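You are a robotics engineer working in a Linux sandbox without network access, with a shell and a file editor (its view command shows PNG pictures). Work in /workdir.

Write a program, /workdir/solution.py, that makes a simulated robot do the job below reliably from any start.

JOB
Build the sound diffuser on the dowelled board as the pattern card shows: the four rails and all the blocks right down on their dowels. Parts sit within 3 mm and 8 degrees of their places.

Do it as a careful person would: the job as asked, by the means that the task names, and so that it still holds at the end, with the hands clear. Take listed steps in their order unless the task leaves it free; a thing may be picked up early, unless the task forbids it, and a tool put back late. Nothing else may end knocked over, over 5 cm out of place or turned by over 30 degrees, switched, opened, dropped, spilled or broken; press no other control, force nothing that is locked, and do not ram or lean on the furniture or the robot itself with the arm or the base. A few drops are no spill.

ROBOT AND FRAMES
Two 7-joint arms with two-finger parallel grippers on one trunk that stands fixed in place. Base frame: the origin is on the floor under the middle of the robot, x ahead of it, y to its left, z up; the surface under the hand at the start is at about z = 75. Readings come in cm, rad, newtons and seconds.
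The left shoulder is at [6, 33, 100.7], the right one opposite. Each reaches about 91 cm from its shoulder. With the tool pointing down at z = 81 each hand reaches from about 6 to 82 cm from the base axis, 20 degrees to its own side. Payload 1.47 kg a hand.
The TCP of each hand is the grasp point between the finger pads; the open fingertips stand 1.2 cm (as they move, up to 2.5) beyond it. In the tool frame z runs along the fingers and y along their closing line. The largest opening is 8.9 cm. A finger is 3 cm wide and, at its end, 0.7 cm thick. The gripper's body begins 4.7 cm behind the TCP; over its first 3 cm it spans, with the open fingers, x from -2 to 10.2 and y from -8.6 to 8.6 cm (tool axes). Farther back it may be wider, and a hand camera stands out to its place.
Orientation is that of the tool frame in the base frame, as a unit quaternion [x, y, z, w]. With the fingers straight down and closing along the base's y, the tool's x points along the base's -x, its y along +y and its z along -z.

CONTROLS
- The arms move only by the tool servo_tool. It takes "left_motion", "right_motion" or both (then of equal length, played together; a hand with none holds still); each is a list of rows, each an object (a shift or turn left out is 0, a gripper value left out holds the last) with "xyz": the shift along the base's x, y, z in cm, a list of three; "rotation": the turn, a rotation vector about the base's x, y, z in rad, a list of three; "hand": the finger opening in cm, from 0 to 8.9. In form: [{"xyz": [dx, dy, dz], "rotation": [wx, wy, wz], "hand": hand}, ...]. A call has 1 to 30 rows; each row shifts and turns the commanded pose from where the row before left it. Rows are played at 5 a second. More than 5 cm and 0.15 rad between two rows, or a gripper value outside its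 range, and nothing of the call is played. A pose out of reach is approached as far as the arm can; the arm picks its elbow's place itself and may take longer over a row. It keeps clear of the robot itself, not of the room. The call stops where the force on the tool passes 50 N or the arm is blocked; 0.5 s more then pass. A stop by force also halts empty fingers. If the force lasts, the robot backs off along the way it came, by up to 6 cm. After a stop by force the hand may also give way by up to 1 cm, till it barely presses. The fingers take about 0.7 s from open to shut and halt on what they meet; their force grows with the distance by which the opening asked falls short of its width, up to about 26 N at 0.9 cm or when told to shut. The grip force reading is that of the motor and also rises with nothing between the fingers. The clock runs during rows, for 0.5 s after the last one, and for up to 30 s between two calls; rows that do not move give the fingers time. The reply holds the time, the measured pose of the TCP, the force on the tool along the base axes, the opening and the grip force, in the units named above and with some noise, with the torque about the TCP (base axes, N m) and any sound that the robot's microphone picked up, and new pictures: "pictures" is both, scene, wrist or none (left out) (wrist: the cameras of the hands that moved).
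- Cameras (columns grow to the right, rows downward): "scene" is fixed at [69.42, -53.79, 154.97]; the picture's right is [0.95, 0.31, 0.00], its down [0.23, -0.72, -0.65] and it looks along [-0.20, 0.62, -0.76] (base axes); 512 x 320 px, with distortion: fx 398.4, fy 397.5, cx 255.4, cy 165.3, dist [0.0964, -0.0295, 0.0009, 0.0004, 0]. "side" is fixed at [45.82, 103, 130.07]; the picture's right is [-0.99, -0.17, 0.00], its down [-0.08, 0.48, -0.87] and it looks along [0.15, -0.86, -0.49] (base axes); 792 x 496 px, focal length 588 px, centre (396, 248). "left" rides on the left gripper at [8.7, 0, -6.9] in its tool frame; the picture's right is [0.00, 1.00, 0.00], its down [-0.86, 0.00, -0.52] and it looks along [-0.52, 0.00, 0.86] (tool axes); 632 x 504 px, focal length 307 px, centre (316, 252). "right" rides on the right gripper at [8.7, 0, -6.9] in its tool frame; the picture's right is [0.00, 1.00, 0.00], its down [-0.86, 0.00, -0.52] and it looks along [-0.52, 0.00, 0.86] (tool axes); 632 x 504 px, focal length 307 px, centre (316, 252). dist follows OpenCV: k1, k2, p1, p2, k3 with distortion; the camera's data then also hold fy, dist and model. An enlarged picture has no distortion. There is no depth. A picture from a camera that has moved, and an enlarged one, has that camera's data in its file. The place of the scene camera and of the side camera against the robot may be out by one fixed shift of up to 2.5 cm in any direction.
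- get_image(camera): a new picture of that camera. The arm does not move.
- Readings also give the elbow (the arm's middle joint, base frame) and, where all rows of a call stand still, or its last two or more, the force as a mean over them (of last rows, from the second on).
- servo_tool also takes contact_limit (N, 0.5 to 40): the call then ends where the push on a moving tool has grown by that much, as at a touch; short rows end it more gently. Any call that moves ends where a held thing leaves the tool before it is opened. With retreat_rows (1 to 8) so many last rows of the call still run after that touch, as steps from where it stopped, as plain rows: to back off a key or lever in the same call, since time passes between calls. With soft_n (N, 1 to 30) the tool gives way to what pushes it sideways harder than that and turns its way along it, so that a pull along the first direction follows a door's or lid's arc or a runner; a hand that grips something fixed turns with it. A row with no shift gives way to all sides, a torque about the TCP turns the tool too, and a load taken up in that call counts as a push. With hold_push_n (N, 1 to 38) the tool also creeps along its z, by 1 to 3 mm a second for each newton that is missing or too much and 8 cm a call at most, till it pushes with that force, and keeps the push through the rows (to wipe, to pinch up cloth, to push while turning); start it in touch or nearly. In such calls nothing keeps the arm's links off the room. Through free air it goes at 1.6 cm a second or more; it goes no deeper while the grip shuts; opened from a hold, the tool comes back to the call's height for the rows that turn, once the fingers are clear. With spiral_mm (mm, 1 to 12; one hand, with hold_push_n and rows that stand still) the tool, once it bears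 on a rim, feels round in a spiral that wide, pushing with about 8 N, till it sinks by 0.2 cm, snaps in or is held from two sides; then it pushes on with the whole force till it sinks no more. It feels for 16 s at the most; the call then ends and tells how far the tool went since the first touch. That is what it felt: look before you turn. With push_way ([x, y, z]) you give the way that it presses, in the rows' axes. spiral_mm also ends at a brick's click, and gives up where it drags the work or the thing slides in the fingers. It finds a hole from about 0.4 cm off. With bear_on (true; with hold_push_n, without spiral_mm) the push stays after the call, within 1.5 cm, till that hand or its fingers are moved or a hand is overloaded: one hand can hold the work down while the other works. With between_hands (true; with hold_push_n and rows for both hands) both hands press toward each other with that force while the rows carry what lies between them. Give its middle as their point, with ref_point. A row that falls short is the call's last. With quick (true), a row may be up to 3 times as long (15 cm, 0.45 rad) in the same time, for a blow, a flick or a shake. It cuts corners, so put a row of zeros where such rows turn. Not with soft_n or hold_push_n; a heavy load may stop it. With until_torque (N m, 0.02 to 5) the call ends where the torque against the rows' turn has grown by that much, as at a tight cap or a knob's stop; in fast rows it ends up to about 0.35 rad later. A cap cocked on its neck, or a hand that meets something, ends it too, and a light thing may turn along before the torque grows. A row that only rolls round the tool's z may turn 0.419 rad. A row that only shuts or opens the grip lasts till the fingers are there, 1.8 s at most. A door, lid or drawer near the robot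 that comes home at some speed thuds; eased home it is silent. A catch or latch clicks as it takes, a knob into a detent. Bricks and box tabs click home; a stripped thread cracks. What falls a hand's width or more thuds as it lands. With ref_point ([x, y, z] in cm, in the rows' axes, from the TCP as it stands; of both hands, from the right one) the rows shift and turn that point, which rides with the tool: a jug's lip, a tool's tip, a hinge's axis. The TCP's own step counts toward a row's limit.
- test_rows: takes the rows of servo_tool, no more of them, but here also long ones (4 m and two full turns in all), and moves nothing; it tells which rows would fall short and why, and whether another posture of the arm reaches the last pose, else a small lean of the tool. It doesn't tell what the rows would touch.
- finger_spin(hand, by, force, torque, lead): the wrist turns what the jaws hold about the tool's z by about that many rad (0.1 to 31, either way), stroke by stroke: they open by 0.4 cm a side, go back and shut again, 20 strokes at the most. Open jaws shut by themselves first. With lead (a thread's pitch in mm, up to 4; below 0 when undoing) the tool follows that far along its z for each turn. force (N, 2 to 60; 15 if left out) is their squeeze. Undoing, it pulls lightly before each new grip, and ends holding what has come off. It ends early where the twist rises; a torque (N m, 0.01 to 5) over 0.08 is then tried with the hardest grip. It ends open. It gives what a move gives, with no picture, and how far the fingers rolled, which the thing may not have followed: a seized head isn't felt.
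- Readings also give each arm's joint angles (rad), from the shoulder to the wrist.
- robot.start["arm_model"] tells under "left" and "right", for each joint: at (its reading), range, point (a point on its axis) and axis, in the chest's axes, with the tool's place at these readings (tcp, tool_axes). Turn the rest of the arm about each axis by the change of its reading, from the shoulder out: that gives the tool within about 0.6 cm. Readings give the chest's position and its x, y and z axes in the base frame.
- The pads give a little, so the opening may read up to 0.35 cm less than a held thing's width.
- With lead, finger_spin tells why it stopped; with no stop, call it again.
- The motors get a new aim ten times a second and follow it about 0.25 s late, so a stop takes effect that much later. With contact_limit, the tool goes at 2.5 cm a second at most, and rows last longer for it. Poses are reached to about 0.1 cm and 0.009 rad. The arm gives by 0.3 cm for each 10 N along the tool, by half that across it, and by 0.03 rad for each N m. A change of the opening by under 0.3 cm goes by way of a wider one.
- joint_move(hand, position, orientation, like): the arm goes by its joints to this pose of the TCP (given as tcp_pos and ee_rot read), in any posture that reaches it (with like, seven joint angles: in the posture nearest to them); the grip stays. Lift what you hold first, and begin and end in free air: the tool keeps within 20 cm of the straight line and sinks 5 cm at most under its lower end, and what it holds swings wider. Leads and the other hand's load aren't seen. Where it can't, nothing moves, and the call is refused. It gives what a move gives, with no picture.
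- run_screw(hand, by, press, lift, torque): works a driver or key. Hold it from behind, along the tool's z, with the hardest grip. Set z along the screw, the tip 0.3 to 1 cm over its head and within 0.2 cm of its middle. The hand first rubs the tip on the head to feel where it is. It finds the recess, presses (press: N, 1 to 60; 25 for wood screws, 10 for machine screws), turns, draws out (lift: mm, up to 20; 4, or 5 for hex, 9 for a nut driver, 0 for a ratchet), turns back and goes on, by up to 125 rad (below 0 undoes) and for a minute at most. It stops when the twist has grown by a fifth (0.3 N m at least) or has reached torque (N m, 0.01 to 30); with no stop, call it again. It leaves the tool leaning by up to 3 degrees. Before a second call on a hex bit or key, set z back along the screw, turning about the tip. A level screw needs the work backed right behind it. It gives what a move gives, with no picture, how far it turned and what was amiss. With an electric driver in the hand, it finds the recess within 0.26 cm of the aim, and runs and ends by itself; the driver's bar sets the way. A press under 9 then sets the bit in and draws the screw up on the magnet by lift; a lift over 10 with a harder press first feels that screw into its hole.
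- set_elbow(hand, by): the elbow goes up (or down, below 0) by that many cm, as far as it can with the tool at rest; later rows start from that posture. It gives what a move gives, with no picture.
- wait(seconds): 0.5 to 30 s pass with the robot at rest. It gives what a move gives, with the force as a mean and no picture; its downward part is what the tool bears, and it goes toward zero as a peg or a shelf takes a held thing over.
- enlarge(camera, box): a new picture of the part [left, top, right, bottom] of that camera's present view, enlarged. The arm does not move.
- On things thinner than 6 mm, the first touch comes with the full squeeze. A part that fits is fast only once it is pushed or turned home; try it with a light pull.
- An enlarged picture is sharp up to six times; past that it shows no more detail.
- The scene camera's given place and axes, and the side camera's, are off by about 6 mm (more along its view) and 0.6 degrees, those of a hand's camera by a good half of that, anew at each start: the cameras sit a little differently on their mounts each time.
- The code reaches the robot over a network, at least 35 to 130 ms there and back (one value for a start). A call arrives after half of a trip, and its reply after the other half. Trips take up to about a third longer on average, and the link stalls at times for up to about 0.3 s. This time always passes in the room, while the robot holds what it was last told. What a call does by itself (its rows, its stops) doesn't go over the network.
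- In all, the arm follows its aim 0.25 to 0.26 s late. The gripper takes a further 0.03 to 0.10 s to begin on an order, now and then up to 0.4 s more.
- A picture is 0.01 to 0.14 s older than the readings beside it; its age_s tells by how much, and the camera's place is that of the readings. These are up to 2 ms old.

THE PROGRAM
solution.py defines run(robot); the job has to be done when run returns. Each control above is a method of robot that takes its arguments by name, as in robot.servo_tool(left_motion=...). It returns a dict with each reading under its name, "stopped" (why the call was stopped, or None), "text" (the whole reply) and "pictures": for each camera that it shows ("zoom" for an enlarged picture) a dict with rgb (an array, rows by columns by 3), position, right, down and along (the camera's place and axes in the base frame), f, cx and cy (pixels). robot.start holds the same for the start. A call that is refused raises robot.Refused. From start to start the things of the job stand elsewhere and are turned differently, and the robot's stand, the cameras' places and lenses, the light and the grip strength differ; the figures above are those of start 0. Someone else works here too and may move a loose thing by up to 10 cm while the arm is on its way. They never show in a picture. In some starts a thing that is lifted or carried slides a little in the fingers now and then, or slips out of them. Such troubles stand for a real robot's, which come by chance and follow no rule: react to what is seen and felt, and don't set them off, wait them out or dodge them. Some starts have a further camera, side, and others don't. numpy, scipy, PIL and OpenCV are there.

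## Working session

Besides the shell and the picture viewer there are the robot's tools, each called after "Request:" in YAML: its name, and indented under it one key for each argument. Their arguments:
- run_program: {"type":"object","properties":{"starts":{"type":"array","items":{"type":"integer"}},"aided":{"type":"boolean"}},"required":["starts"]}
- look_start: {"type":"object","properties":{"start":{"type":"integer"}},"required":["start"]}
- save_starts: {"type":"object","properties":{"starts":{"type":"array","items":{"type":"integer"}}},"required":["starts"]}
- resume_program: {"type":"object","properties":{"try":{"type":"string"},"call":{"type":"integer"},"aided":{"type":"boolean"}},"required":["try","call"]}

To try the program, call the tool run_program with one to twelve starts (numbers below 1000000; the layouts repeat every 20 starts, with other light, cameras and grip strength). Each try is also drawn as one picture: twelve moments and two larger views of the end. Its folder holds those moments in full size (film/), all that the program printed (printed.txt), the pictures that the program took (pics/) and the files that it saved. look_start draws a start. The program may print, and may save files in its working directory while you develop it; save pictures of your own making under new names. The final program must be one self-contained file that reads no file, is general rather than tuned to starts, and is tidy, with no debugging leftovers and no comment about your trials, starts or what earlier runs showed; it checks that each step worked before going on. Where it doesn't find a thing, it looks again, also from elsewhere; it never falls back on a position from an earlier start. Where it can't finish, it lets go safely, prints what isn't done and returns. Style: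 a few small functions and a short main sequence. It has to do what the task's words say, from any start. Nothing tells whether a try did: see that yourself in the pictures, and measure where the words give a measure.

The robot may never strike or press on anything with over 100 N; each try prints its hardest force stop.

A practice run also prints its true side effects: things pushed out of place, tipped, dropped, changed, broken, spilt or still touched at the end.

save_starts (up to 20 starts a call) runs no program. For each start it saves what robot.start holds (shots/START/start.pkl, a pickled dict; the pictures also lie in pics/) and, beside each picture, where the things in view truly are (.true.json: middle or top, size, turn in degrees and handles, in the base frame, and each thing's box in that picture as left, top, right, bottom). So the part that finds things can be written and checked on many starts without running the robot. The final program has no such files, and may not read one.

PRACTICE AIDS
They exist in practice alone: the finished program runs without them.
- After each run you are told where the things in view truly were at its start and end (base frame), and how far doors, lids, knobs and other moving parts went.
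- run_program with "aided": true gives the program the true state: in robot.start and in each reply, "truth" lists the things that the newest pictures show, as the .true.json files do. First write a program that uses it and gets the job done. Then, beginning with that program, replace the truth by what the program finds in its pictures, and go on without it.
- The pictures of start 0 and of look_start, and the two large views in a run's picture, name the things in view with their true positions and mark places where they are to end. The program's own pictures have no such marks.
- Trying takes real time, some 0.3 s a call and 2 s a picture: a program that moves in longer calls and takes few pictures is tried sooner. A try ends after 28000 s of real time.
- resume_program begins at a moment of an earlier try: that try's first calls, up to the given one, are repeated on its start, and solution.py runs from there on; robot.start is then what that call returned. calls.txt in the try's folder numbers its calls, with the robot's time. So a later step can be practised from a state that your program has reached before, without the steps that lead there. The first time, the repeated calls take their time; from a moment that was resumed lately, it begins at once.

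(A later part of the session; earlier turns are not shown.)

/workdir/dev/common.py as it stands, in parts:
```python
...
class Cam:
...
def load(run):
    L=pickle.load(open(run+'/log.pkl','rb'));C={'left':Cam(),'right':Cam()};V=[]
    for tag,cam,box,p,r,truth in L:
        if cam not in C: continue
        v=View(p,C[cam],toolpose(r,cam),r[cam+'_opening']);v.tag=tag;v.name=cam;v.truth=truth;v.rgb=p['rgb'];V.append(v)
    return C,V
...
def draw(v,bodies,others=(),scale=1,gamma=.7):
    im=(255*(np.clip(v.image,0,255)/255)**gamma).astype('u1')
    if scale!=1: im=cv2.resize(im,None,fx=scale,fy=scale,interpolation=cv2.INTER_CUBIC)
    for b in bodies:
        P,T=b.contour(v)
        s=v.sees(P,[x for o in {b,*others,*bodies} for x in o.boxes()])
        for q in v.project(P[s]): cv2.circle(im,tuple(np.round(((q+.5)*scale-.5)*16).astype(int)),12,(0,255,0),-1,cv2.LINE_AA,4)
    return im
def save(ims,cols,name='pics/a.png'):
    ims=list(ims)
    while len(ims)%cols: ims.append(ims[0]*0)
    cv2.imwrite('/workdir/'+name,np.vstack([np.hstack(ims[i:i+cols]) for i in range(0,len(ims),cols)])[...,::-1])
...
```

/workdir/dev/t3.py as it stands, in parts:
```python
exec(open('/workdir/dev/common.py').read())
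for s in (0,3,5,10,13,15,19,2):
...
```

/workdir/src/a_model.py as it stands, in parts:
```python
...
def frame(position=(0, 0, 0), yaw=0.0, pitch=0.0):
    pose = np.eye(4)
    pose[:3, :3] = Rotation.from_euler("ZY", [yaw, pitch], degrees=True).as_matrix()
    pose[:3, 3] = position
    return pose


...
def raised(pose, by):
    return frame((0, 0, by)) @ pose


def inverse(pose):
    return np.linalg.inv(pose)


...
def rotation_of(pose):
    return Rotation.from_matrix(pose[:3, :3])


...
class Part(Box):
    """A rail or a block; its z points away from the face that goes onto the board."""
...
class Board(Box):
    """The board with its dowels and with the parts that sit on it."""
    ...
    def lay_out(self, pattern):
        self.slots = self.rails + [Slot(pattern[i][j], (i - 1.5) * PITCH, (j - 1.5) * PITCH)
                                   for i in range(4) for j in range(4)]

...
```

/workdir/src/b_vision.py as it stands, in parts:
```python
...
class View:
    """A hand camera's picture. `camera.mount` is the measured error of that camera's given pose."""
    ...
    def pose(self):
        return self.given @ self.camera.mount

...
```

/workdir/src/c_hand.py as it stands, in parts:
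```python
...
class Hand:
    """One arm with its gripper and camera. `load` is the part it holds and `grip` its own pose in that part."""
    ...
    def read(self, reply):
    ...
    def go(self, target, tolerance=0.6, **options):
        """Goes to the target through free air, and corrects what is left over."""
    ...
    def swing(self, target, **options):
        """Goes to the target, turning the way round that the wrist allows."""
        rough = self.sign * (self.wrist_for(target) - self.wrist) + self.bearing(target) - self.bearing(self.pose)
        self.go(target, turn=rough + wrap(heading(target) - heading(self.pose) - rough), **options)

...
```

```bash
cd /workdir; cut -c1-220 runs/006_start0/log.txt | head -130
```

```text
[1 t=3 r=2]   move r [ 28. -50. 108.] [-90.   0.   0.] err [-0.09  0.06 -0.09] [-0.08  0.08 -0.08] F [ 0.   0.  -0.3] [-0.02  0.02  0.02] o 8.9 q7 -88 -128 st 38 
[2 t=9 r=6]   move l [ 42.  19. 106.] [180.  16.   0.] err [ 0.12 -0.12 -0.02] [0.1  0.02 0.13] F [0.5 0.2 0.3] [0.02 0.   0.03] o 8.86 q7 20 21 st 37 
[3 t=9 r=8]   look left
[3 t=9 r=8]    fit board 0.75 [55.73 18.2  75.9 ] [-5.8  0.   0. ] moved [ 0.14 -0.18  0.  ] [0.2 0.  0. ]
[4 t=13 r=11]   move l [ 55.73  16.2  101.  ] [90.  0.  0.] err [-0.08  0.09 -0.05] [0.   0.32 0.16] F [-0.5  0.   0.3] [-0.02  0.03  0.01] o 8.86 q7 -71 -71 st 51 
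[5 t=13 r=13]   look left
[6 t=16 r=16]   move l [55.73 23.2  96.  ] [180.   0.   0.] err [-0.04  0.08  0.09] [ 0.11 -0.11 -0.23] F [ 0.3  0.2 -0.5] [ 0.02  0.   -0.01] o 8.86 q7 10 11 st 47 
[7 t=16 r=17]   look left
[8 t=20 r=20]   move l [ 60.73  19.2  103.  ] [-90.   0.   0.] err [ 0.07 -0.02 -0.01] [-0.32  0.16  0.  ] F [ 0.5 -0.1  0.5] [-0.01  0.01 -0.01] o 8.86 q7 102 104 st 56 
[9 t=20 r=22]   look left
[9 t=20 r=22] > calibrate left (View, View, View, View) [[1. 0. 0. 0. 0. 0.]
 [0. 1. 0. 0. 0. 0.]
 [0. 0. 0. 0. 0. 1.]] 
[9 t=20 r=22] < calibrate [ 0.08 -0.37  0.37] [-0.2  0.4 -0.2] board [55.77 18.02 75.9 ] [-5.9  0.   0. ]
[9 t=20 r=22] > find_pattern 
[10 t=24 r=26]   move l [ 66.77  24.02 103.  ] [180.  31.   0.] err [ 0.04 -0.03 -0.04] [ 0.08 -0.1   0.14] F [-0.2  0.4 -0.2] [ 0.03  0.03 -0.03] o 8.86 q7 16 8 st 47 
[11 t=24 r=28]   look left
[11 t=24 r=28] < find_pattern rrrrctcotobcbcotobtb
[12 t=28 r=31]   move l [ 49.77  60.02 108.  ] [-90.   0.   0.] err [-0.04 -0.02  0.03] [ 0.4  -0.24  0.08] F [0.2 0.  0.9] [ 0.02  0.01 -0.01] o 8.86 q7 56 58 st 54 
[13 t=28 r=32]   look left
[14 t=30 r=34]   move l [ 61.77  42.02 108.  ] [-90.   0.   0.] err [-0.08 -0.07 -0.1 ] [-0.24  0.08 -0.08] F [ 0.1 -0.4  0.6] [0.   0.03 0.  ] o 8.86 q7 76 81 st 58 
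[15 t=30 r=36]   look left
[16 t=36 r=41]   move l [ 61.77  50.02 108.  ] [90.  0.  0.] err [ 0.01  0.03 -0.02] [-0.16  0.    0.32] F [-0.4 -0.6 -0.1] [ 0.01  0.03 -0.02] o 8.86 q7 -107 -107 st 60 
[17 t=36 r=43]   look left
[18 t=38 r=44]   move l [ 49.77  36.02 108.  ] [90.  0.  0.] err [-0.06 -0.1  -0.05] [-0.   -0.16 -0.16] F [-0.4 -0.7  0.9] [-0.01 -0.02  0.01] o 8.86 q7 -94 -94 st 48 
[19 t=38 r=46]   look left
[20 t=40 r=47]   move l [ 28.  50. 108.] [90.  0.  0.] err [ 0.   -0.03 -0.03] [ 0.32  0.16 -0.16] F [-1.3  0.1 -0.3] [ 0.03 -0.01  0.01] o 8.86 q7 -117 -128 st 38 
[21 t=46 r=52]   move r [ 49.77 -23.98 108.  ] [90.  0.  0.] err [ 0.11  0.05 -0.06] [-0.16  0.16 -0.  ] F [ 0.7 -0.2  0.5] [ 0.01 -0.02  0.  ] o 8.9 q7 101 102 st 49 
[22 t=46 r=53]   look right
[23 t=48 r=55]   move r [ 60.87  -6.41 108.  ] [90.  0.  0.] err [-0.13 -0.07  0.14] [ 0.08 -0.24  0.16] F [1.  0.8 0.7] [-0.03 -0.01  0.01] o 8.9 q7 118 116 st 62 
[24 t=48 r=57]   look right
[25 t=54 r=60]   move r [ 61.77 -13.98 108.  ] [-90.   0.   0.] err [-0.08 -0.   -0.18] [-0.16 -0.16 -0.08] F [ 0.6 -0.8  0.1] [ 0.01 -0.01 -0.01] o 8.9 q7 -63 -71 st 60 
[26 t=54 r=62]   look right
[27 t=56 r=64]   move r [ 49.77   0.02 108.  ] [-90.   0.   0.] err [ 0.04 -0.08  0.04] [-0.    0.16 -0.  ] F [-1.   0.7  0.5] [ 0.   -0.02 -0.02] o 8.9 q7 -46 -53 st 57 
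[28 t=56 r=65]   look right
[28 t=56 r=65] > calibrate right (View, View, View, View) [] 
[28 t=56 r=65] < calibrate [-0.49 -0.35  0.5 ] [-0.  -0.2 -0.4] board [55.77 18.02 75.9 ] [-5.9  0.   0. ]
[28 t=56 r=65] > take_stock [12] 
[28 t=56 r=89] < take_stock orange[52.  44.1] rail[56.8 32.8] rail[55.  36.6] cream[41.1 41.9] teal[58.1 44.5] orange[49.7 -7.9] brown[71.8 41.7] rail[55.7  4. ] teal[64.8 42.2] cream[50.7 56.8] brown[70.7 55.1] cream[40
[28 t=56 r=90] > pick left rail@[55.72  3.98 76.3 ] [-1.1  0.   0. ] [0.  0.  1.8] [0. 0. 0.] 
[29 t=84 r=104]   move r [ 28. -50. 108.] [-90.   0.   0.] err [-0.09  0.03  0.08] [-0.16 -0.    0.16] F [ 0.5  0.1 -0.1] [-0.01  0.02  0.03] o 8.9 q7 -119 -128 st 38 
[30 t=88 r=107]   move l [55.72  3.98 92.  ] [-1.1  0.   0. ] err [0.14 0.06 0.21] [0.23 0.34 0.03] F [-0.7  0.4  0.1] [-0.02 -0.02  0.02] o 2.69 q7 -147 -151 st 52 
[31 t=88 r=109]   look left
[31 t=88 r=109]    fit rail 0.99 [55.65  3.95 76.3 ] [-1.1  0.   0. ] moved [-0.07 -0.03  0.  ] [-0.  0.  0.]
[32 t=93 r=112]   move l [55.65  3.95 82.6 ] [-1.1  0.   0. ] err [-0.06  0.03 -0.05] [-0.   -0.23  0.08] F [-0.6  0.   0.4] [ 0.   -0.04  0.01] o 2.69 q7 -145 -151 st 50 6
[33 t=96 r=114]   move l [55.65  3.95 78.1 ] [-1.1  0.   0. ] err [ 0.05 -0.09  0.02] [-0.   -0.23  0.08] F [ 0.2 -0.4 -0.2] [-0.01  0.02 -0.03] o 2.69 q7 -144 -151 st 50 6
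[35 t=99 r=117]   move l [55.68  3.83 92.14] [-1.   0.2 -0.2] err [ 0.01  0.01 -0.12] [-0.   -0.11  0.  ] F [ 0.8  0.6 -1.1] [0.01 0.04 0.02] o 1.59 q7 -146 -151 st 53 
[35 t=99 r=117] > seat slot rail [-0.8  9.5] [0. 0. 0.] [0. 0. 0.] 
[36 t=105 r=123]   move l [55.93 27.56 92.14] [174.1   0.2  -0. ] err [-0.04  0.09  0.16] [-0.1   0.   -0.15] F [ 0.2 -0.3 -1.1] [0.   0.02 0.  ] o 1.59 q7 -1 0 st 45 
[37 t=109 r=127]   move l [55.93 27.56 82.94] [174.1   0.2  -0. ] err [ 0.   -0.03 -0.03] [-0.1   0.    0.19] F [ 0.1  0.  -0.8] [-0.01  0.02 -0.02] o 1.59 q7 -2 0 st 43 6
[38 t=109 r=129]   look left
[38 t=109 r=129]    fit board 0.99 [55.81 18.   75.9 ] [-5.9  0.   0. ] moved [ 0.04 -0.02  0.  ] [0. 0. 0.]
[38 t=109 r=129]    load 0.86 in hand [ 0.03  0.02 -1.94] [-0.1 -0.8 -0. ] was [-0.02  0.   -1.84] [-0.  -0.2  0. ]
[39 t=111 r=130]   move l [55.99 27.55 82.14] [174.2   0.8   0. ] err [ 0.01 -0.03  0.02] [0.31 0.26 0.05] F [-0.2 -0.2  0.7] [0.   0.   0.01] o 1.59 q7 -3 0 st 43 
[40 t=112 r=132]   move l [55.99 27.55 82.14] [174.2   0.8   0. ] err [ 0.01 -0.01  0.02] [-0.27  0.06  0.04] F [ 0.   0.  -0.3] [ 0.   -0.01  0.02] o 1.59 q7 -3 0 st 43 
[41 t=113 r=133]   move l [55.99 27.55 82.14] [174.2   0.8   0. ] err [-0.   -0.02  0.01] [ 0.28 -0.32  0.05] F [-1.1  0.2 -0.2] [ 0.   -0.02  0.  ] o 1.59 q7 -2 0 st 43 
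[42 t=116 r=136]    STOP stopped in row 12 (left hand): the force on the tool changed by as much as was asked; the commanded pose now lies on the row's line, as far along as the tool got
[42 t=116 r=136]   move l [55.99 27.55 79.54] [174.2   0.8   0. ] err [-0.02  0.01  0.38] [ 0.09  0.38 -0.07] F [-0.9  0.   0.5] [-0.01 -0.03  0.01] o 1.59 q7 -3 0 st 42 5
[42 t=116 r=136] > release left 
[44 t=119 r=139]   move l [55.97 27.56 92.  ] [174.2   0.5  -0. ] err [ 0.    0.05 -0.14] [ 0.  0. -0.] F [-0.1 -0.1  0.2] [ 0.01 -0.01  0.02] o 2.67 q7 -1 0 st 45 
[44 t=119 r=139] > pick left rail@[56.82 32.78 76.3 ] [-0.1  0.   0. ] [-2.   0.   1.8] [180.   0.   0.] 
[45 t=121 r=140]   move l [54.82 32.78 92.  ] [179.9   0.    0. ] err [0.   0.09 0.04] [-0.11 -0.11 -0.29] F [-0.6  0.  -0.2] [-0.05  0.   -0.01] o 2.67 q7 -2 0 st 44 
[46 t=121 r=141]   look left
[46 t=121 r=141]    fit rail 1.00 [56.85 32.79 76.3 ] [-0.1  0.   0. ] moved [0.04 0.01 0.  ] [-0.  0.  0.]
[47 t=126 r=145]   move l [54.85 32.79 82.6 ] [179.9   0.    0. ] err [-0.   -0.05 -0.01] [-0.11  0.11  0.18] F [ 0.6  0.  -0.6] [-0.02 -0.05  0.02] o 2.67 q7 -3 0 st 42 6
[48 t=129 r=147]   move l [54.85 32.79 78.1 ] [179.9   0.    0. ] err [-0.06 -0.04  0.1 ] [-0.11  0.11  0.18] F [ 0.5 -0.4 -0.8] [ 0.03 -0.01  0.05] o 2.67 q7 -4 0 st 41 6
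[50 t=132 r=150]   move l [54.89 32.77 92.22] [-179.9   -0.1   -0.3] err [-0.04 -0.06 -0.12] [-0.    0.11  0.  ] F [ 0.8  0.  -1. ] [ 0.02 -0.02  0.04] o 1.6 q7 0 0 st 44 
[50 t=132 r=150] > seat slot rail [-9.5 -0.8] [0. 0. 0.] [180.   0.   0.] 
[51 t=135 r=153]   move l [46.08 16.23 92.22] [-95.9  -0.1  -0. ] err [-0.04 -0.1   0.12] [ 0.19 -0.1  -0.25] F [-0.4 -0.5  0.2] [-0.02 -0.01 -0.03] o 1.6 q7 107 107 st 39 
[52 t=140 r=157]   move l [46.08 16.23 83.92] [-95.9  -0.1  -0. ] err [ 0.    0.08 -0.06] [ 0.19 -0.1   0.23] F [ 0.3 -0.3 -1.5] [-0.02 -0.01 -0.01] o 1.6 q7 107 107 st 37 6
[53 t=140 r=159]   look left
[53 t=140 r=159]    fit board 0.97 [55.75 18.07 75.9 ] [-5.9  0.   0. ] moved [-0.07  0.06  0.  ] [-0.  0.  0.]
[53 t=140 r=159]    load 0.86 in hand [-1.97 -0.02 -2.  ] [179.7   0.4  -0. ] was [-1.97 -0.   -1.92] [180.   -0.1  -0. ]
[54 t=141 r=160]   move l [46.05 16.28 83.09] [-95.6   0.4  -0. ] err [-0.04 -0.02 -0.05] [-0.34 -0.06 -0.05] F [ 0.1  0.  -0.5] [ 0.01  0.02 -0.01] o 1.6 q7 107 107 st 37 
[55 t=142 r=161]   move l [46.05 16.28 83.09] [-95.6   0.4  -0. ] err [ 0.06 -0.02  0.06] [ 0.16  0.07 -0.05] F [0.1 0.6 0.1] [ 0.02  0.02 -0.01] o 1.6 q7 108 107 st 37 
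[56 t=143 r=162]   move l [46.05 16.28 83.09] [-95.6   0.4  -0. ] err [0.   0.1  0.02] [ 0.16  0.07 -0.05] F [ 0.6 -0.1 -1. ] [-0.01  0.03  0.  ] o 1.6 q7 108 107 st 37 
[57 t=146 r=165]   move l [46.05 16.28 81.34] [-95.6   0.4  -0. ] err [ 0.01 -0.02 -0.04] [-0.25  0.01 -0.05] F [ 0.5  0.2 -0.2] [-0.01  0.02  0.01] o 1.6 q7 107 107 st 36 5
[58 t=148 r=167]    STOP stopped in row 8 (left hand): the force on the tool changed by as much as was asked; the commanded pose now lies on the row's line, as far along as the tool got
[58 t=148 r=167]   move l [46.05 16.28 79.59] [-95.6   0.4  -0. ] err [ 0.06 -0.03  0.41] [-0.25  0.01 -0.22] F [ 0.3 -0.7  0.1] [ 0.   -0.02 -0.01] o 1.6 q7 107 107 st 36 5
[58 t=148 r=167] > release left 
[60 t=151 r=170]   move l [46.05 16.24 92.  ] [-95.8   0.2  -0.1] err [-0.04  0.02 -0.07] [-0.09 -0.08 -0.  ] F [ 0.3 -1.1 -0.4] [ 0.03  0.02 -0.01] o 2.68 q7 107 107 st 39 
[60 t=151 r=170] > pick left rail@[60.05 -2.04 76.3 ] [-7.6  0.   0. ] [ 4.  -0.   1.8] [180.   0.   0.] 
[61 t=155 r=173]   move l [64.02 -2.57 92.  ] [172.4   0.    0. ] err [0.04 0.03 0.03] [0.24 0.21 0.16] F [ 0.2 -0.4  0.3] [0.   0.04 0.04] o 2.68 q7 28 24 st 63 
[62 t=155 r=174]   look left
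[62 t=155 r=174]    fit rail 1.00 [60.14 -2.04 76.3 ] [-7.4  0.   0. ] moved [0.09 0.01 0.  ] [0.2 0.  0. ]
[63 t=160 r=178]   move l [64.11 -2.56 82.6 ] [172.6   0.    0. ] err [ 0.   -0.02  0.03] [-0.02 -0.34 -0.03] F [-0.2 -0.4 -0.5] [0.01 0.01 0.03] o 2.68 q7 28 24 st 61 6
[64 t=163 r=180]   move l [64.11 -2.56 78.1 ] [172.6   0.    0. ] err [-0.02 -0.09  0.03] [-0.34  0.02 -0.03] F [0.8 0.3 0.3] [ 0.05 -0.02  0.  ] o 2.68 q7 28 24 st 61 6
[66 t=166 r=184]   move l [64.09 -2.65 92.15] [172.5   0.    0.2] err [ 0.03  0.12 -0.03] [ 0. -0. -0.] F [ 0.8 -0.4 -0.7] [ 0.   -0.04  0.04] o 1.62 q7 27 24 st 63 
[66 t=166 r=184] > seat slot rail [9.5 0.8] [0. 0. 0.] [180.   0.   0.] 
[67 t=169 r=188]   move l [64.87 13.92 92.15] [84.1  0.   0. ] err [ 0.02 -0.14 -0.1 ] [ 0.09 -0.09 -0.01] F [-0.3 -0.1 -0.4] [-0.03 -0.03  0.03] o 1.62 q7 -69 -78 st 57 
[68 t=173 r=192]   move l [64.87 13.92 83.85] [84.1  0.   0. ] err [0.03 0.06 0.1 ] [ 0.09 -0.09 -0.01] F [-1.   0.  -0.2] [-0.08  0.   -0.02] o 1.62 q7 -68 -78 st 55 6
[69 t=173 r=193]   look left
[69 t=173 r=193]    fit board 0.92 [55.76 17.94 75.9 ] [-5.9  0.   0. ] moved [ 0.02 -0.13  0.  ] [-0.  0.  0.]
[69 t=173 r=193]    load 0.90 in hand [ 3.86  0.06 -1.85] [180.    0.1  -0. ] was [ 3.99 -0.   -1.85] [-180.    0.    0.]
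[70 t=175 r=195]   move l [64.95 13.92 82.96] [84.1  0.1 -0. ] err [-0.03  0.01 -0.02] [-0.19  0.03 -0.  ] F [ 0.8 -0.1  0.2] [-0.01 -0.01  0.01] o 1.62 q7 -68 -78 st 55 
[71 t=176 r=196]   move l [64.95 13.92 82.96] [84.1  0.1 -0. ] err [-0.02 -0.01  0.08] [-0.19  0.03 -0.  ] F [ 0.6 -0.5 -0.9] [-0.04  0.   -0.01] o 1.62 q7 -68 -78 st 55 
[72 t=177 r=197]   move l [64.95 13.92 82.96] [84.1  0.1 -0. ] err [-0.02 -0.02 -0.04] [ 0.23  0.26 -0.  ] F [-0.5 -0.6 -0.3] [-0.03 -0.01  0.01] o 1.62 q7 -68 -78 st 55 
[73 t=180 r=199]   move l [64.95 13.92 81.21] [84.1  0.1 -0. ] err [0.01 0.   0.06] [ 0.28 -0.31 -0.  ] F [-1.2  0.6  0.8] [-0.05  0.01 -0.02] o 1.62 q7 -67 -78 st 55 5
[74 t=181 r=201]    STOP stopped in row 3 (left hand): the force on the tool changed by as much as was asked; the commanded pose now lies on the row's line, as far along as the tool got
[74 t=181 r=201]   move l [64.95 13.92 79.46] [84.1  0.1 -0. ] err [-0.02 -0.03  1.78] [ 0.2  -0.23 -0.09] F [-0.5  0.2 -0.7] [-0.01  0.01 -0.02] o 1.62 q7 -67 -78 st 54 5
[75 t=182 r=203]   move l [64.93 13.89 83.86] [84.  -0.1 -0.2] err [-0.01  0.05  0.  ] [ 0. -0. -0.] F [ 0.3  0.1 -0.4] [-0.01 -0.01  0.  ] o 1.62 q7 -68 -78 st 55 
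[76 t=184 r=204]   move l [64.92 13.94 92.18] [84.  -0.1 -0.2] err [-0.01  0.1   0.06] [-0.16  0.01 -0.  ] F [-0.8 -1.2  0. ] [-0.04  0.01  0.02] o 1.62 q7 -70 -78 st 57 
[77 t=185 r=205]   move l [64.95 13.92 92.16] [84.1  0.1 -0. ] err [ 0.01 -0.07 -0.03] [ 0.04 -0.22 -0.09] F [ 0.1  0.8 -1.4] [-0.02  0.   -0.02] o 1.62 q7 -70 -78 st 57 
[78 t=189 r=209]   move l [64.95 13.92 83.86] [84.1  0.1 -0. ] err [ 0.02  0.   -0.03] [-0.18  0.2  -0.09] F [-0.3  0.8  0.4] [-0.02 -0.03 -0.02] o 1.62 q7 -69 -78 st 55 6
[79 t=189 r=210]   look left
[79 t=189 r=210]    fit board 0.94 [55.75 17.94 75.9 ] [-5.9  0.   0. ] moved [-0.01  0.    0.  ] [-0.  0.  0.]
[79 t=189 r=211]    load 0.92 in hand [ 3.88  0.08 -1.88] [180.    0.2  -0. ] was [ 3.86  0.06 -1.85] [180.    0.1  -0. ]
[80 t=191 r=212]   move l [64.96 13.9  82.99] [84.1  0.2 -0. ] err [-0.03 -0.07 -0.04] [ 0.03  0.02 -0.1 ] F [ 0.6  0.8 -0.8] [ 0.02 -0.02  0.01] o 1.62 q7 -68 -78 st 55 
[81 t=192 r=213]   move l [64.96 13.9  82.99] [84.1  0.2 -0. ] err [ 0.06 -0.03  0.05] [ 0.1  -0.06 -0.1 ] F [ 0.4  0.4 -0.7] [-0.03  0.   -0.01] o 1.62 q7 -68 -78 st 55 
[82 t=193 r=214]   move l [64.96 13.9  82.99] [84.1  0.2 -0. ] err [-0.    0.05  0.02] [0.11 0.1  0.38] F [-0.2  0.1  0.4] [-0.01 -0.01 -0.02] o 1.62 q7 -68 -78 st 55 
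[83 t=196 r=217]   move l [64.96 13.9  81.24] [84.1  0.2 -0. ] err [-0.03 -0.01 -0.06] [0.03 0.02 0.06] F [ 0.3 -0.3 -1.6] [0.05 0.01 0.06] o 1.62 q7 -68 -78 st 55 5
[84 t=198 r=219]    STOP stopped in row 7 (left hand): the force on the tool changed by as much as was asked; the commanded pose now lies on the row's line, as far along as the tool got
[84 t=198 r=219]   move l [64.96 13.9  79.49] [84.1  0.2 -0. ] err [-0.02 -0.04  0.45] [ 0.03  0.02 -0.02] F [ 0.8  0.  -0.5] [0.03 0.06 0.01] o 1.62 q7 -67 -78 st 54 5
[84 t=198 r=219] > release left 
[86 t=201 r=222]   move l [64.94 13.86 92.  ] [84.1  0.2 -0. ] err [0.02 0.09 0.02] [0. 0. 0.] F [ 0.8 -0.4  0. ] [-0.01  0.02  0.  ] o 2.68 q7 -70 -78 st 57 
[86 t=201 r=222] > move_aside teal@[58.2  44.45 80.  ] [9.3 0.  0. ] 
[86 t=201 r=223] > pick left teal@[58.2  44.45 80.  ] [9.3 0.  0. ] [0. 0. 4.] [180.   0.   0.] 
[87 t=205 r=226]   move l [58.2  44.45 93.  ] [-170.7    0.     0. ] err [ 0.01  0.01 -0.01] [-0.1  -0.24 -0.22] F [-0.2  0.7  0.5] [ 0.01 -0.01  0.03] o 5.49 q7 -3 -3 st 49 
[88 t=205 r=227]   look left
[88 t=205 r=227]    fit teal 0.63 [58.27 43.55 80.  ] [6. 0. 0.] moved [-0.08 -0.9   0.  ] [-3.3  0.   0. ]
[89 t=208 r=229]   move l [58.27 43.55 88.5 ] [-174.    0.    0.] err [-0.01 -0.1   0.01] [ 0.22  0.24 -0.  ] F [0.  0.3 0.4] [0.01 0.01 0.01] o 5.49 q7 -5 -5 st 47 6
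[90 t=210 r=231]    STOP stopped in row 2 (left hand): the force on the tool changed by as much as was asked; the commanded pose now lies on the row's line, as far along as the tool got
[90 t=210 r=231]   move l [58.27 43.55 84.  ] [-174.    0.    0.] err [ 0.13 -0.04  3.17] [ 0.34  0.02 -0.  ] F [-0.2 -0.3  1.4] [ 0.    0.01 -0.01] o 5.49 q7 -4 -5 st 46 6
[90 t=210 r=231] !!! TROUBLE the hand met something on its way [58.4  43.51 87.17]
[90 t=210 r=231] > recover [58.4  43.51 87.17] 
[92 t=212 r=233]   move l [58.28 43.5  92.  ] [-174.     0.    -0.3] err [ 0.03 -0.02 -0.04] [ 0.  0. -0.] F [ 0.2 -0.4  0.7] [0.03 0.01 0.  ] o 5.49 q7 -5 -5 st 48 
[92 t=212 r=233] > look_around [58.4  43.51 87.17] 
[93 t=216 r=236]   move l [ 58.4   39.51 108.  ] [90.  0.  0.] err [0.03 0.04 0.08] [-0.08  0.08  0.08] F [-0.8  0.  -0.5] [-0.03  0.03  0.02] o 8.89 q7 -96 -97 st 55 
[94 t=216 r=237]   look left
[95 t=219 r=239]   move l [ 52.4   43.51 108.  ] [180.  16.   0.] err [ 0.   -0.05 -0.07] [-0.16 -0.1  -0.49] F [0.2 0.4 0.1] [-0.01  0.    0.  ] o 8.89 q7 -18 -13 st 44 
```

```bash
cd /workdir; ls runs/006_start0/pics | head -20; head -12 runs/006_start0/calls.txt | cut -c1-200; cat runs/006_start0/pics/003_left.json; cat >> dev/common.py <<'E'
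def views(run):
    """recorded views of a run: dict n -> View with .job-like state"""
    out={}
    for d in pickle.load(open(f'/workdir/runs/{run}/views.pkl','rb')):
        f=f"/workdir/runs/{run}/pics/{d['n']:03d}_{d['side']}.png"
        out[d['n']]=(d,f)
    return out
def getview(rec):
    d,f=rec
    g=d['given'];c=Cam();c.mount=d['mount']
    rgb=cv2.imread(f)[...,::-1]
    v=View(dict(position=g[:3,3],right=g[:3,0],down=g[:3,1],along=g[:3,2],f=306.9,cx=316,cy=252,rgb=rgb),c,d['pose'],d['opening'])
    v.d=d;v.rgb=rgb;v.board=None;v.hand=d['pose']
    if d['board']:
        v.board=Board(d['board'][0]);k=[x[0] for x in d['board'][1][4:]];v.board.lay_out([k[i:i+4] for i in range(0,16,4)])
        for s,x in zip(v.board.slots,d['board'][1]): s.filled=x[1]
    v.loose=[Part(*x) for x in d['loose']]
    v.load=d['load'] and Part(d['load'][0],d['pose']@inverse(d['load'][1]))
    v.things=[x for x in [v.board,*v.loose,v.load] if x]
    return v
E
cat > dev/show.py <<'E'
exec(open('/workdir/dev/common.py').read())
R=views(sys.argv[1]);ims=[]
for n in sys.argv[2:]:
    v=getview(R[int(n)]);im=draw(v,v.things,scale=1.5 if len(sys.argv)<5 else 1)
    cv2.putText(im,n,(5,20),0,.7,(255,255,0),2);ims.append(im)
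save(ims,min(len(ims),2 if len(ims)<5 else 3))
E
python3 dev/show.py 006_start0 88 79; grep -n "TROUBLE\|fit\|STOP" runs/006_start0/log.txt | cut -c1-170 | sed -n '14,200p'
```

```text
000_left.json
000_left.png
000_right.json
000_right.png
000_scene.json
000_scene.png
000_side.json
000_side.png
004_left.json
004_left.png
006_left.json
006_left.png
009_left.json
009_left.png
011_left.json
011_left.png
014_left.json
014_left.png
016_left.json
016_left.png
1 3.4 s servo_tool
2 9.0 s servo_tool
3 9.1 s get_image
4 13.0 s servo_tool
5 13.1 s get_image
6 16.5 s servo_tool
7 16.6 s get_image
8 20.0 s servo_tool
9 20.1 s get_image
10 23.9 s servo_tool
11 24.0 s get_image
12 27.8 s servo_tool
122:[90 t=210 r=231]    STOP stopped in row 2 (left hand): the force on the tool changed by as much as was asked; the commanded pose now lies on the row's line, as far al
124:[90 t=210 r=231] !!! TROUBLE the hand met something on its way [58.4  43.51 87.17]
140:[100 t=230 r=254]    fit teal 0.85 [58.36 43.67 80.  ] [9.8 0.  0. ] moved [ 0.14 -0.9   0.  ] [0.8 0.  0. ]
149:[108 t=250 r=273]    STOP stopped in row 8 (left hand): the force on the tool changed by as much as was asked; the commanded pose now lies on the row's line, as far a
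156:[112 t=254 r=279]    fit rail 1.00 [54.98 36.61 76.3 ] [-3.1  0.   0. ] moved [-0.01 -0.05  0.  ] [-0.1  0.   0. ]
164:[119 t=272 r=297]    fit board 0.87 [55.86 18.   75.9 ] [-5.9  0.   0. ] moved [0.11 0.07 0.  ] [0. 0. 0.]
170:[124 t=281 r=308]    STOP stopped in row 9 (left hand): the force on the tool changed by as much as was asked; the commanded pose now lies on the row's line, as far a
177:[128 t=290 r=318]    fit cream 1.00 [ 45.84 -17.22  77.5 ] [6.5 0.  0. ] moved [-0.12 -0.03  0.  ] [-0.6  0.   0. ]
185:[135 t=311 r=341]    fit board 0.78 [55.83 18.   75.9 ] [-6.  0.  0.] moved [-0.03 -0.    0.  ] [-0.1  0.   0. ]
190:[139 t=317 r=349]    STOP stopped in row 9 (left hand): the force on the tool changed by as much as was asked; the commanded pose now lies on the row's line, as far a
197:[144 t=326 r=360]    fit board 0.78 [55.84 18.01 75.9 ] [-6.  0.  0.] moved [0.01 0.01 0.  ] [0. 0. 0.]
203:[149 t=335 r=371]    STOP stopped in row 8 (left hand): the force on the tool changed by as much as was asked; the commanded pose now lies on the row's line, as far a
210:[153 t=341 r=377]    fit cream 0.87 [50.8  56.83 77.5 ] [9.4 0.  0. ] moved [0.06 0.   0.  ] [-0.4  0.   0. ]
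218:[160 t=359 r=395]    fit board 0.79 [55.76 17.95 75.9 ] [-5.8  0.   0. ] moved [-0.08 -0.07  0.  ] [0.2 0.  0. ]
225:[166 t=370 r=408]    STOP stopped in row 3 (left hand): the force on the tool changed by as much as was asked; the commanded pose now lies on the row's line, as far a
232:[171 t=378 r=419]    fit board 0.84 [55.74 17.93 75.9 ] [-5.6  0.   0. ] moved [-0.02 -0.02  0.  ] [0.2 0.  0. ]
239:[177 t=389 r=432]    STOP stopped in row 8 (left hand): the force on the tool changed by as much as was asked; the commanded pose now lies on the row's line, as far a
246:[181 t=394 r=439]    fit cream 1.00 [40.23 -0.33 77.5 ] [-22.4   0.    0. ] moved [0.02 0.02 0.  ] [-0.4  0.   0. ]
254:[188 t=415 r=465]    fit board 0.71 [55.72 18.09 75.9 ] [-5.7  0.   0. ] moved [-0.04  0.16  0.  ] [-0.1  0.   0. ]
258:[191 t=421 r=476]    STOP stopped in row 12 (left hand): the force on the tool changed by as much as was asked; the commanded pose now lies on the row's line, as far 
265:[195 t=430 r=485]    fit cream 0.91 [40.99 41.83 77.5 ] [-1.1  0.   0. ] moved [-0.09 -0.17  0.  ] [-0.9  0.   0. ]
273:[202 t=450 r=508]    fit board 0.79 [55.71 18.06 75.9 ] [-5.6  0.   0. ] moved [-0.   -0.03  0.  ] [0.1 0.  0. ]
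279:[207 t=458 r=519]    STOP stopped in row 7 (left hand): the force on the tool changed by as much as was asked; the commanded pose now lies on the row's line, as far a
286:[212 t=469 r=532]    fit orange 0.84 [49.77 -8.89 78.75] [8.8 0.  0. ] moved [-0.05 -0.9   0.  ] [0. 0. 0.]
294:[220 t=491 r=558]    fit board 0.83 [55.71 18.07 75.9 ] [-5.6  0.   0. ] moved [-0.    0.01  0.  ] [0. 0. 0.]
301:[226 t=502 r=573]    STOP stopped in row 9 (left hand): the force on the tool changed by as much as was asked; the commanded pose now lies on the row's line, as far a
308:[230 t=510 r=580]    fit orange 0.79 [58.08 55.76 78.75] [27.6  0.   0. ] moved [-0.9  -0.08  0.  ] [2.7 0.  0. ]
310:[232 t=515 r=586]    STOP stopped in row 2 (left hand): the force on the tool changed by as much as was asked; the commanded pose now lies on the row's line, as far a
312:[232 t=515 r=586] !!! TROUBLE the hand met something on its way [58.12 55.71 84.45]
327:[242 t=533 r=607]    fit orange 0.81 [57.75 55.52 78.75] [27.2  0.   0. ] moved [-0.9  -0.13  0.  ] [1.5 0.  0. ]
335:[249 t=549 r=627]    fit board 0.88 [55.78 17.98 75.9 ] [-5.6  0.   0. ] moved [ 0.07 -0.08  0.  ] [-0.  0.  0.]
341:[254 t=558 r=637]    STOP stopped in row 8 (left hand): the force on the tool changed by as much as was asked; the commanded pose now lies on the row's line, as far a
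348:[259 t=566 r=647]    fit board 0.83 [55.76 17.96 75.9 ] [-5.7  0.   0. ] moved [-0.01 -0.02  0.  ] [-0.1  0.   0. ]
354:[264 t=575 r=659]    STOP stopped in row 7 (left hand): the force on the tool changed by as much as was asked; the commanded pose now lies on the row's line, as far a
361:[269 t=583 r=674]    fit board 0.88 [55.74 17.94 75.9 ] [-5.7  0.   0. ] moved [-0.02 -0.02  0.  ] [0. 0. 0.]
367:[274 t=591 r=689]    STOP stopped in row 7 (left hand): the force on the tool changed by as much as was asked; the commanded pose now lies on the row's line, as far a
374:[279 t=599 r=705]    fit board 0.78 [55.78 17.95 75.9 ] [-5.7  0.   0. ] moved [0.03 0.   0.  ] [-0.  0.  0.]
380:[284 t=607 r=719]    STOP stopped in row 4 (left hand): the force on the tool changed by as much as was asked; the commanded pose now lies on the row's line, as far a
383:[285 t=609 r=722] !!! TROUBLE a orange part does not go onto its dowels
391:[290 t=620 r=741]    STOP stopped in row 3 (left hand): the force on the tool changed by as much as was asked; the commanded pose now lies on the row's line, as far a
397:[294 t=625 r=750]    fit board 0.95 [55.78 18.01 75.9 ] [-5.6  0.   0. ] moved [-0.01  0.07  0.  ] [0.1 0.  0. ]
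401:[296 t=631 r=758]    fit orange 0.10 [48.86 -1.7  78.75] [83.8  0.   0. ] moved [-0.07 -0.9   0.  ] [-0.6  0.   0. ]
402:[296 t=631 r=758] !!! TROUBLE a part is not where it was [48.86 -1.7  78.75]
419:[308 t=660 r=797]    fit orange 0.79 [42.82 -1.75 78.75] [-7.8  0.   0. ] moved [-0.21 -0.9   0.  ] [-0.7  0.   0. ]
421:[310 t=665 r=802]    STOP stopped in row 2 (left hand): the force on the tool changed by as much as was asked; the commanded pose now lies on the row's line, as far a
423:[310 t=665 r=802] !!! TROUBLE the hand met something on its way [42.9  -1.71 84.55]cat: runs/006_start0/pics/003_left.json: No such file or directory
```

View /workdir/pics/a.png

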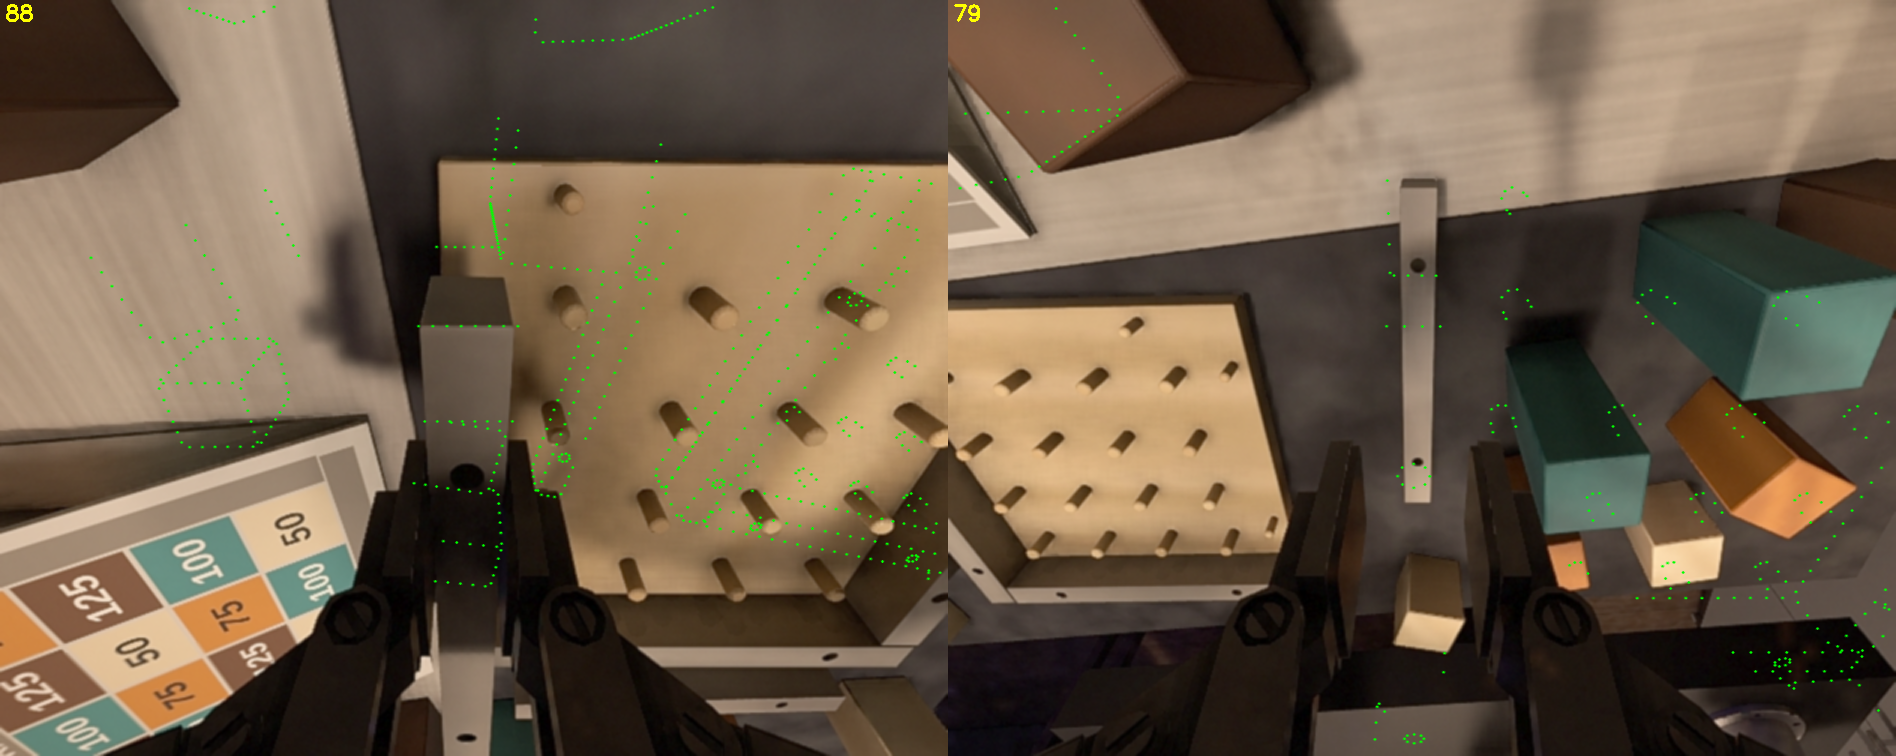

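```bash
cd /workdir; python3 - <<'E'
s=open('dev/common.py').read()
s=s.replace('''    for d in pickle.load(open(f'/workdir/runs/{run}/views.pkl','rb')):
        f=f"/workdir/runs/{run}/pics/{d['n']:03d}_{d['side']}.png"
''','''    F=[f for f in glob.glob(f'/workdir/runs/{run}/pics/*.png') if not f.split('/')[-1].startswith('000')]
    F.sort(key=lambda f:int(f.split('/')[-1].split('_')[0]))
    for d,f in zip(pickle.load(open(f'/workdir/runs/{run}/views.pkl','rb')),F):
''')
open('dev/common.py','w').write(s)
E
python3 dev/show.py 006_start0 88 135 249 279; cat runs/006_start0/pics/004_left.json
cat src/a_model.py src/b_vision.py src/c_hand.py > solution.py; cat >> solution.py <<'E'

def run(robot):
    h=Hand(robot,'left'); f=open('log.txt','w')
    np.set_printoptions(suppress=True,linewidth=250,precision=3)
    h.go(raised(h.pose,5)); T=frame((55,18,95),180); h.swing(T,tolerance=5)
    cmd=np.zeros(6); P=h.pose
    def step(tag,d,rows=1,still=2,**k):
        d=np.array(d,float); cmd[:]+=d
        r=robot.servo_tool(left_motion=[{'xyz':(d[:3]/rows).tolist(),'rotation':np.radians(d[3:]/rows).tolist()}]*rows+[{'xyz':[0,0,0]}]*still,**k); h.read(r)
        m=np.r_[h.pose[:3,3]-P[:3,3],np.degrees(rotation_of(h.pose@inverse(P)).as_rotvec())]
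        print(tag,'cmd',cmd.round(2),'err',(m-cmd).round(2),r['left_joint angles'],file=f,flush=True)
    for i in range(4): step('still',[0]*6)
    for s in 1,-1:
        for i in range(14): step('x',[.02*s,0,0,0,0,0])
    for s in 1,-1:
        for i in range(14): step('ry',[0,0,0,0,.07*s,0])
    for i in range(10): step('down',[0,0,-1,0,0,0],4)
    for i in range(5): step('up',[0,0,2,0,0,0],8,0,contact_limit=5)
    for i in range(4): step('still',[0]*6)
E
```

```text
{"position": [48.46, 18.87, 115.09], "right": [0.0037, -1.0, -0.0018], "down": [-0.9658, -0.004, 0.2592], "along": [-0.2592, 0.0008, -0.9658], "f": 306.9, "cx": 316.0, "cy": 252.0, "age_s": 0.019}
```

Request:
run_program:
  starts: [0]
  aided: true

```text
start 0: the program ran to its end; ended at 112 s after 81 calls; force stops 0; side effects: none; picture: runs/007_start0/film.png
truly, at the start (base frame, cm): dowelled board middle [55.8, 18.0, 76.7], turned -96.0 degrees; edge rail middle [55.0, 36.6, 76.3], turned -3.0 degrees; edge rail middle [56.8, 32.8, 76.3], turned 0.0 degrees; edge rail middle [55.7, 4.0, 76.3], turned -1.0 degrees; edge rail middle [60.1, -2.0, 76.3], turned -7.0 degrees; short diffuser block middle [50.7, 56.8, 77.5], turned -81.0 degrees; short diffuser block middle [41.0, 41.9, 77.5], turned -90.0 degrees; short diffuser block middle [40.3, -0.3, 77.5], turned -112.0 degrees; short diffuser block middle [45.9, -17.2, 77.5], turned -83.0 degrees; middle diffuser block middle [58.9, 56.3, 78.8], turned -64.0 degrees; middle diffuser block middle [52.0, 44.2, 78.8], turned -93.0 degrees; middle diffuser block middle [49.8, -8.0, 78.8], turned -81.0 degrees; middle diffuser block middle [53.7, -19.8, 78.8], turned -124.0 degrees; long diffuser block middle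 [64.7, 42.2, 80.0], turned -85.0 degrees; long diffuser block middle [58.1, 44.5, 80.0], turned -81.0 degrees; long diffuser block middle [57.9, -9.1, 80.0], turned -89.0 degrees
truly, at the end (base frame, cm): dowelled board middle [55.8, 18.0, 76.7], turned -96.0 degrees; edge rail middle [55.0, 36.6, 76.3], turned -3.0 degrees; edge rail middle [56.8, 32.8, 76.3], turned 0.0 degrees; edge rail middle [55.7, 4.0, 76.3], turned -1.0 degrees; edge rail middle [60.1, -2.0, 76.3], turned -7.0 degrees; short diffuser block middle [50.7, 56.8, 77.5], turned -81.0 degrees; short diffuser block middle [41.0, 41.9, 77.5], turned -90.0 degrees; short diffuser block middle [40.3, -0.3, 77.5], turned -112.0 degrees; short diffuser block middle [45.9, -17.2, 77.5], turned -83.0 degrees; middle diffuser block middle [58.9, 56.3, 78.8], turned -64.0 degrees; middle diffuser block middle [52.0, 44.2, 78.8], turned -93.0 degrees; middle diffuser block middle [49.8, -8.0, 78.8], turned -81.0 degrees; middle diffuser block middle [53.7, -19.8, 78.8], turned -124.0 degrees; long diffuser block middle [64.7, 42.2, 80.0], turned -85.0 degrees; long diffuser block middle [58.1, 44.5, 80.0], turned -81.0 degrees; long diffuser block middle [57.9, -9.1, 80.0], turned -89.0 degrees
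```

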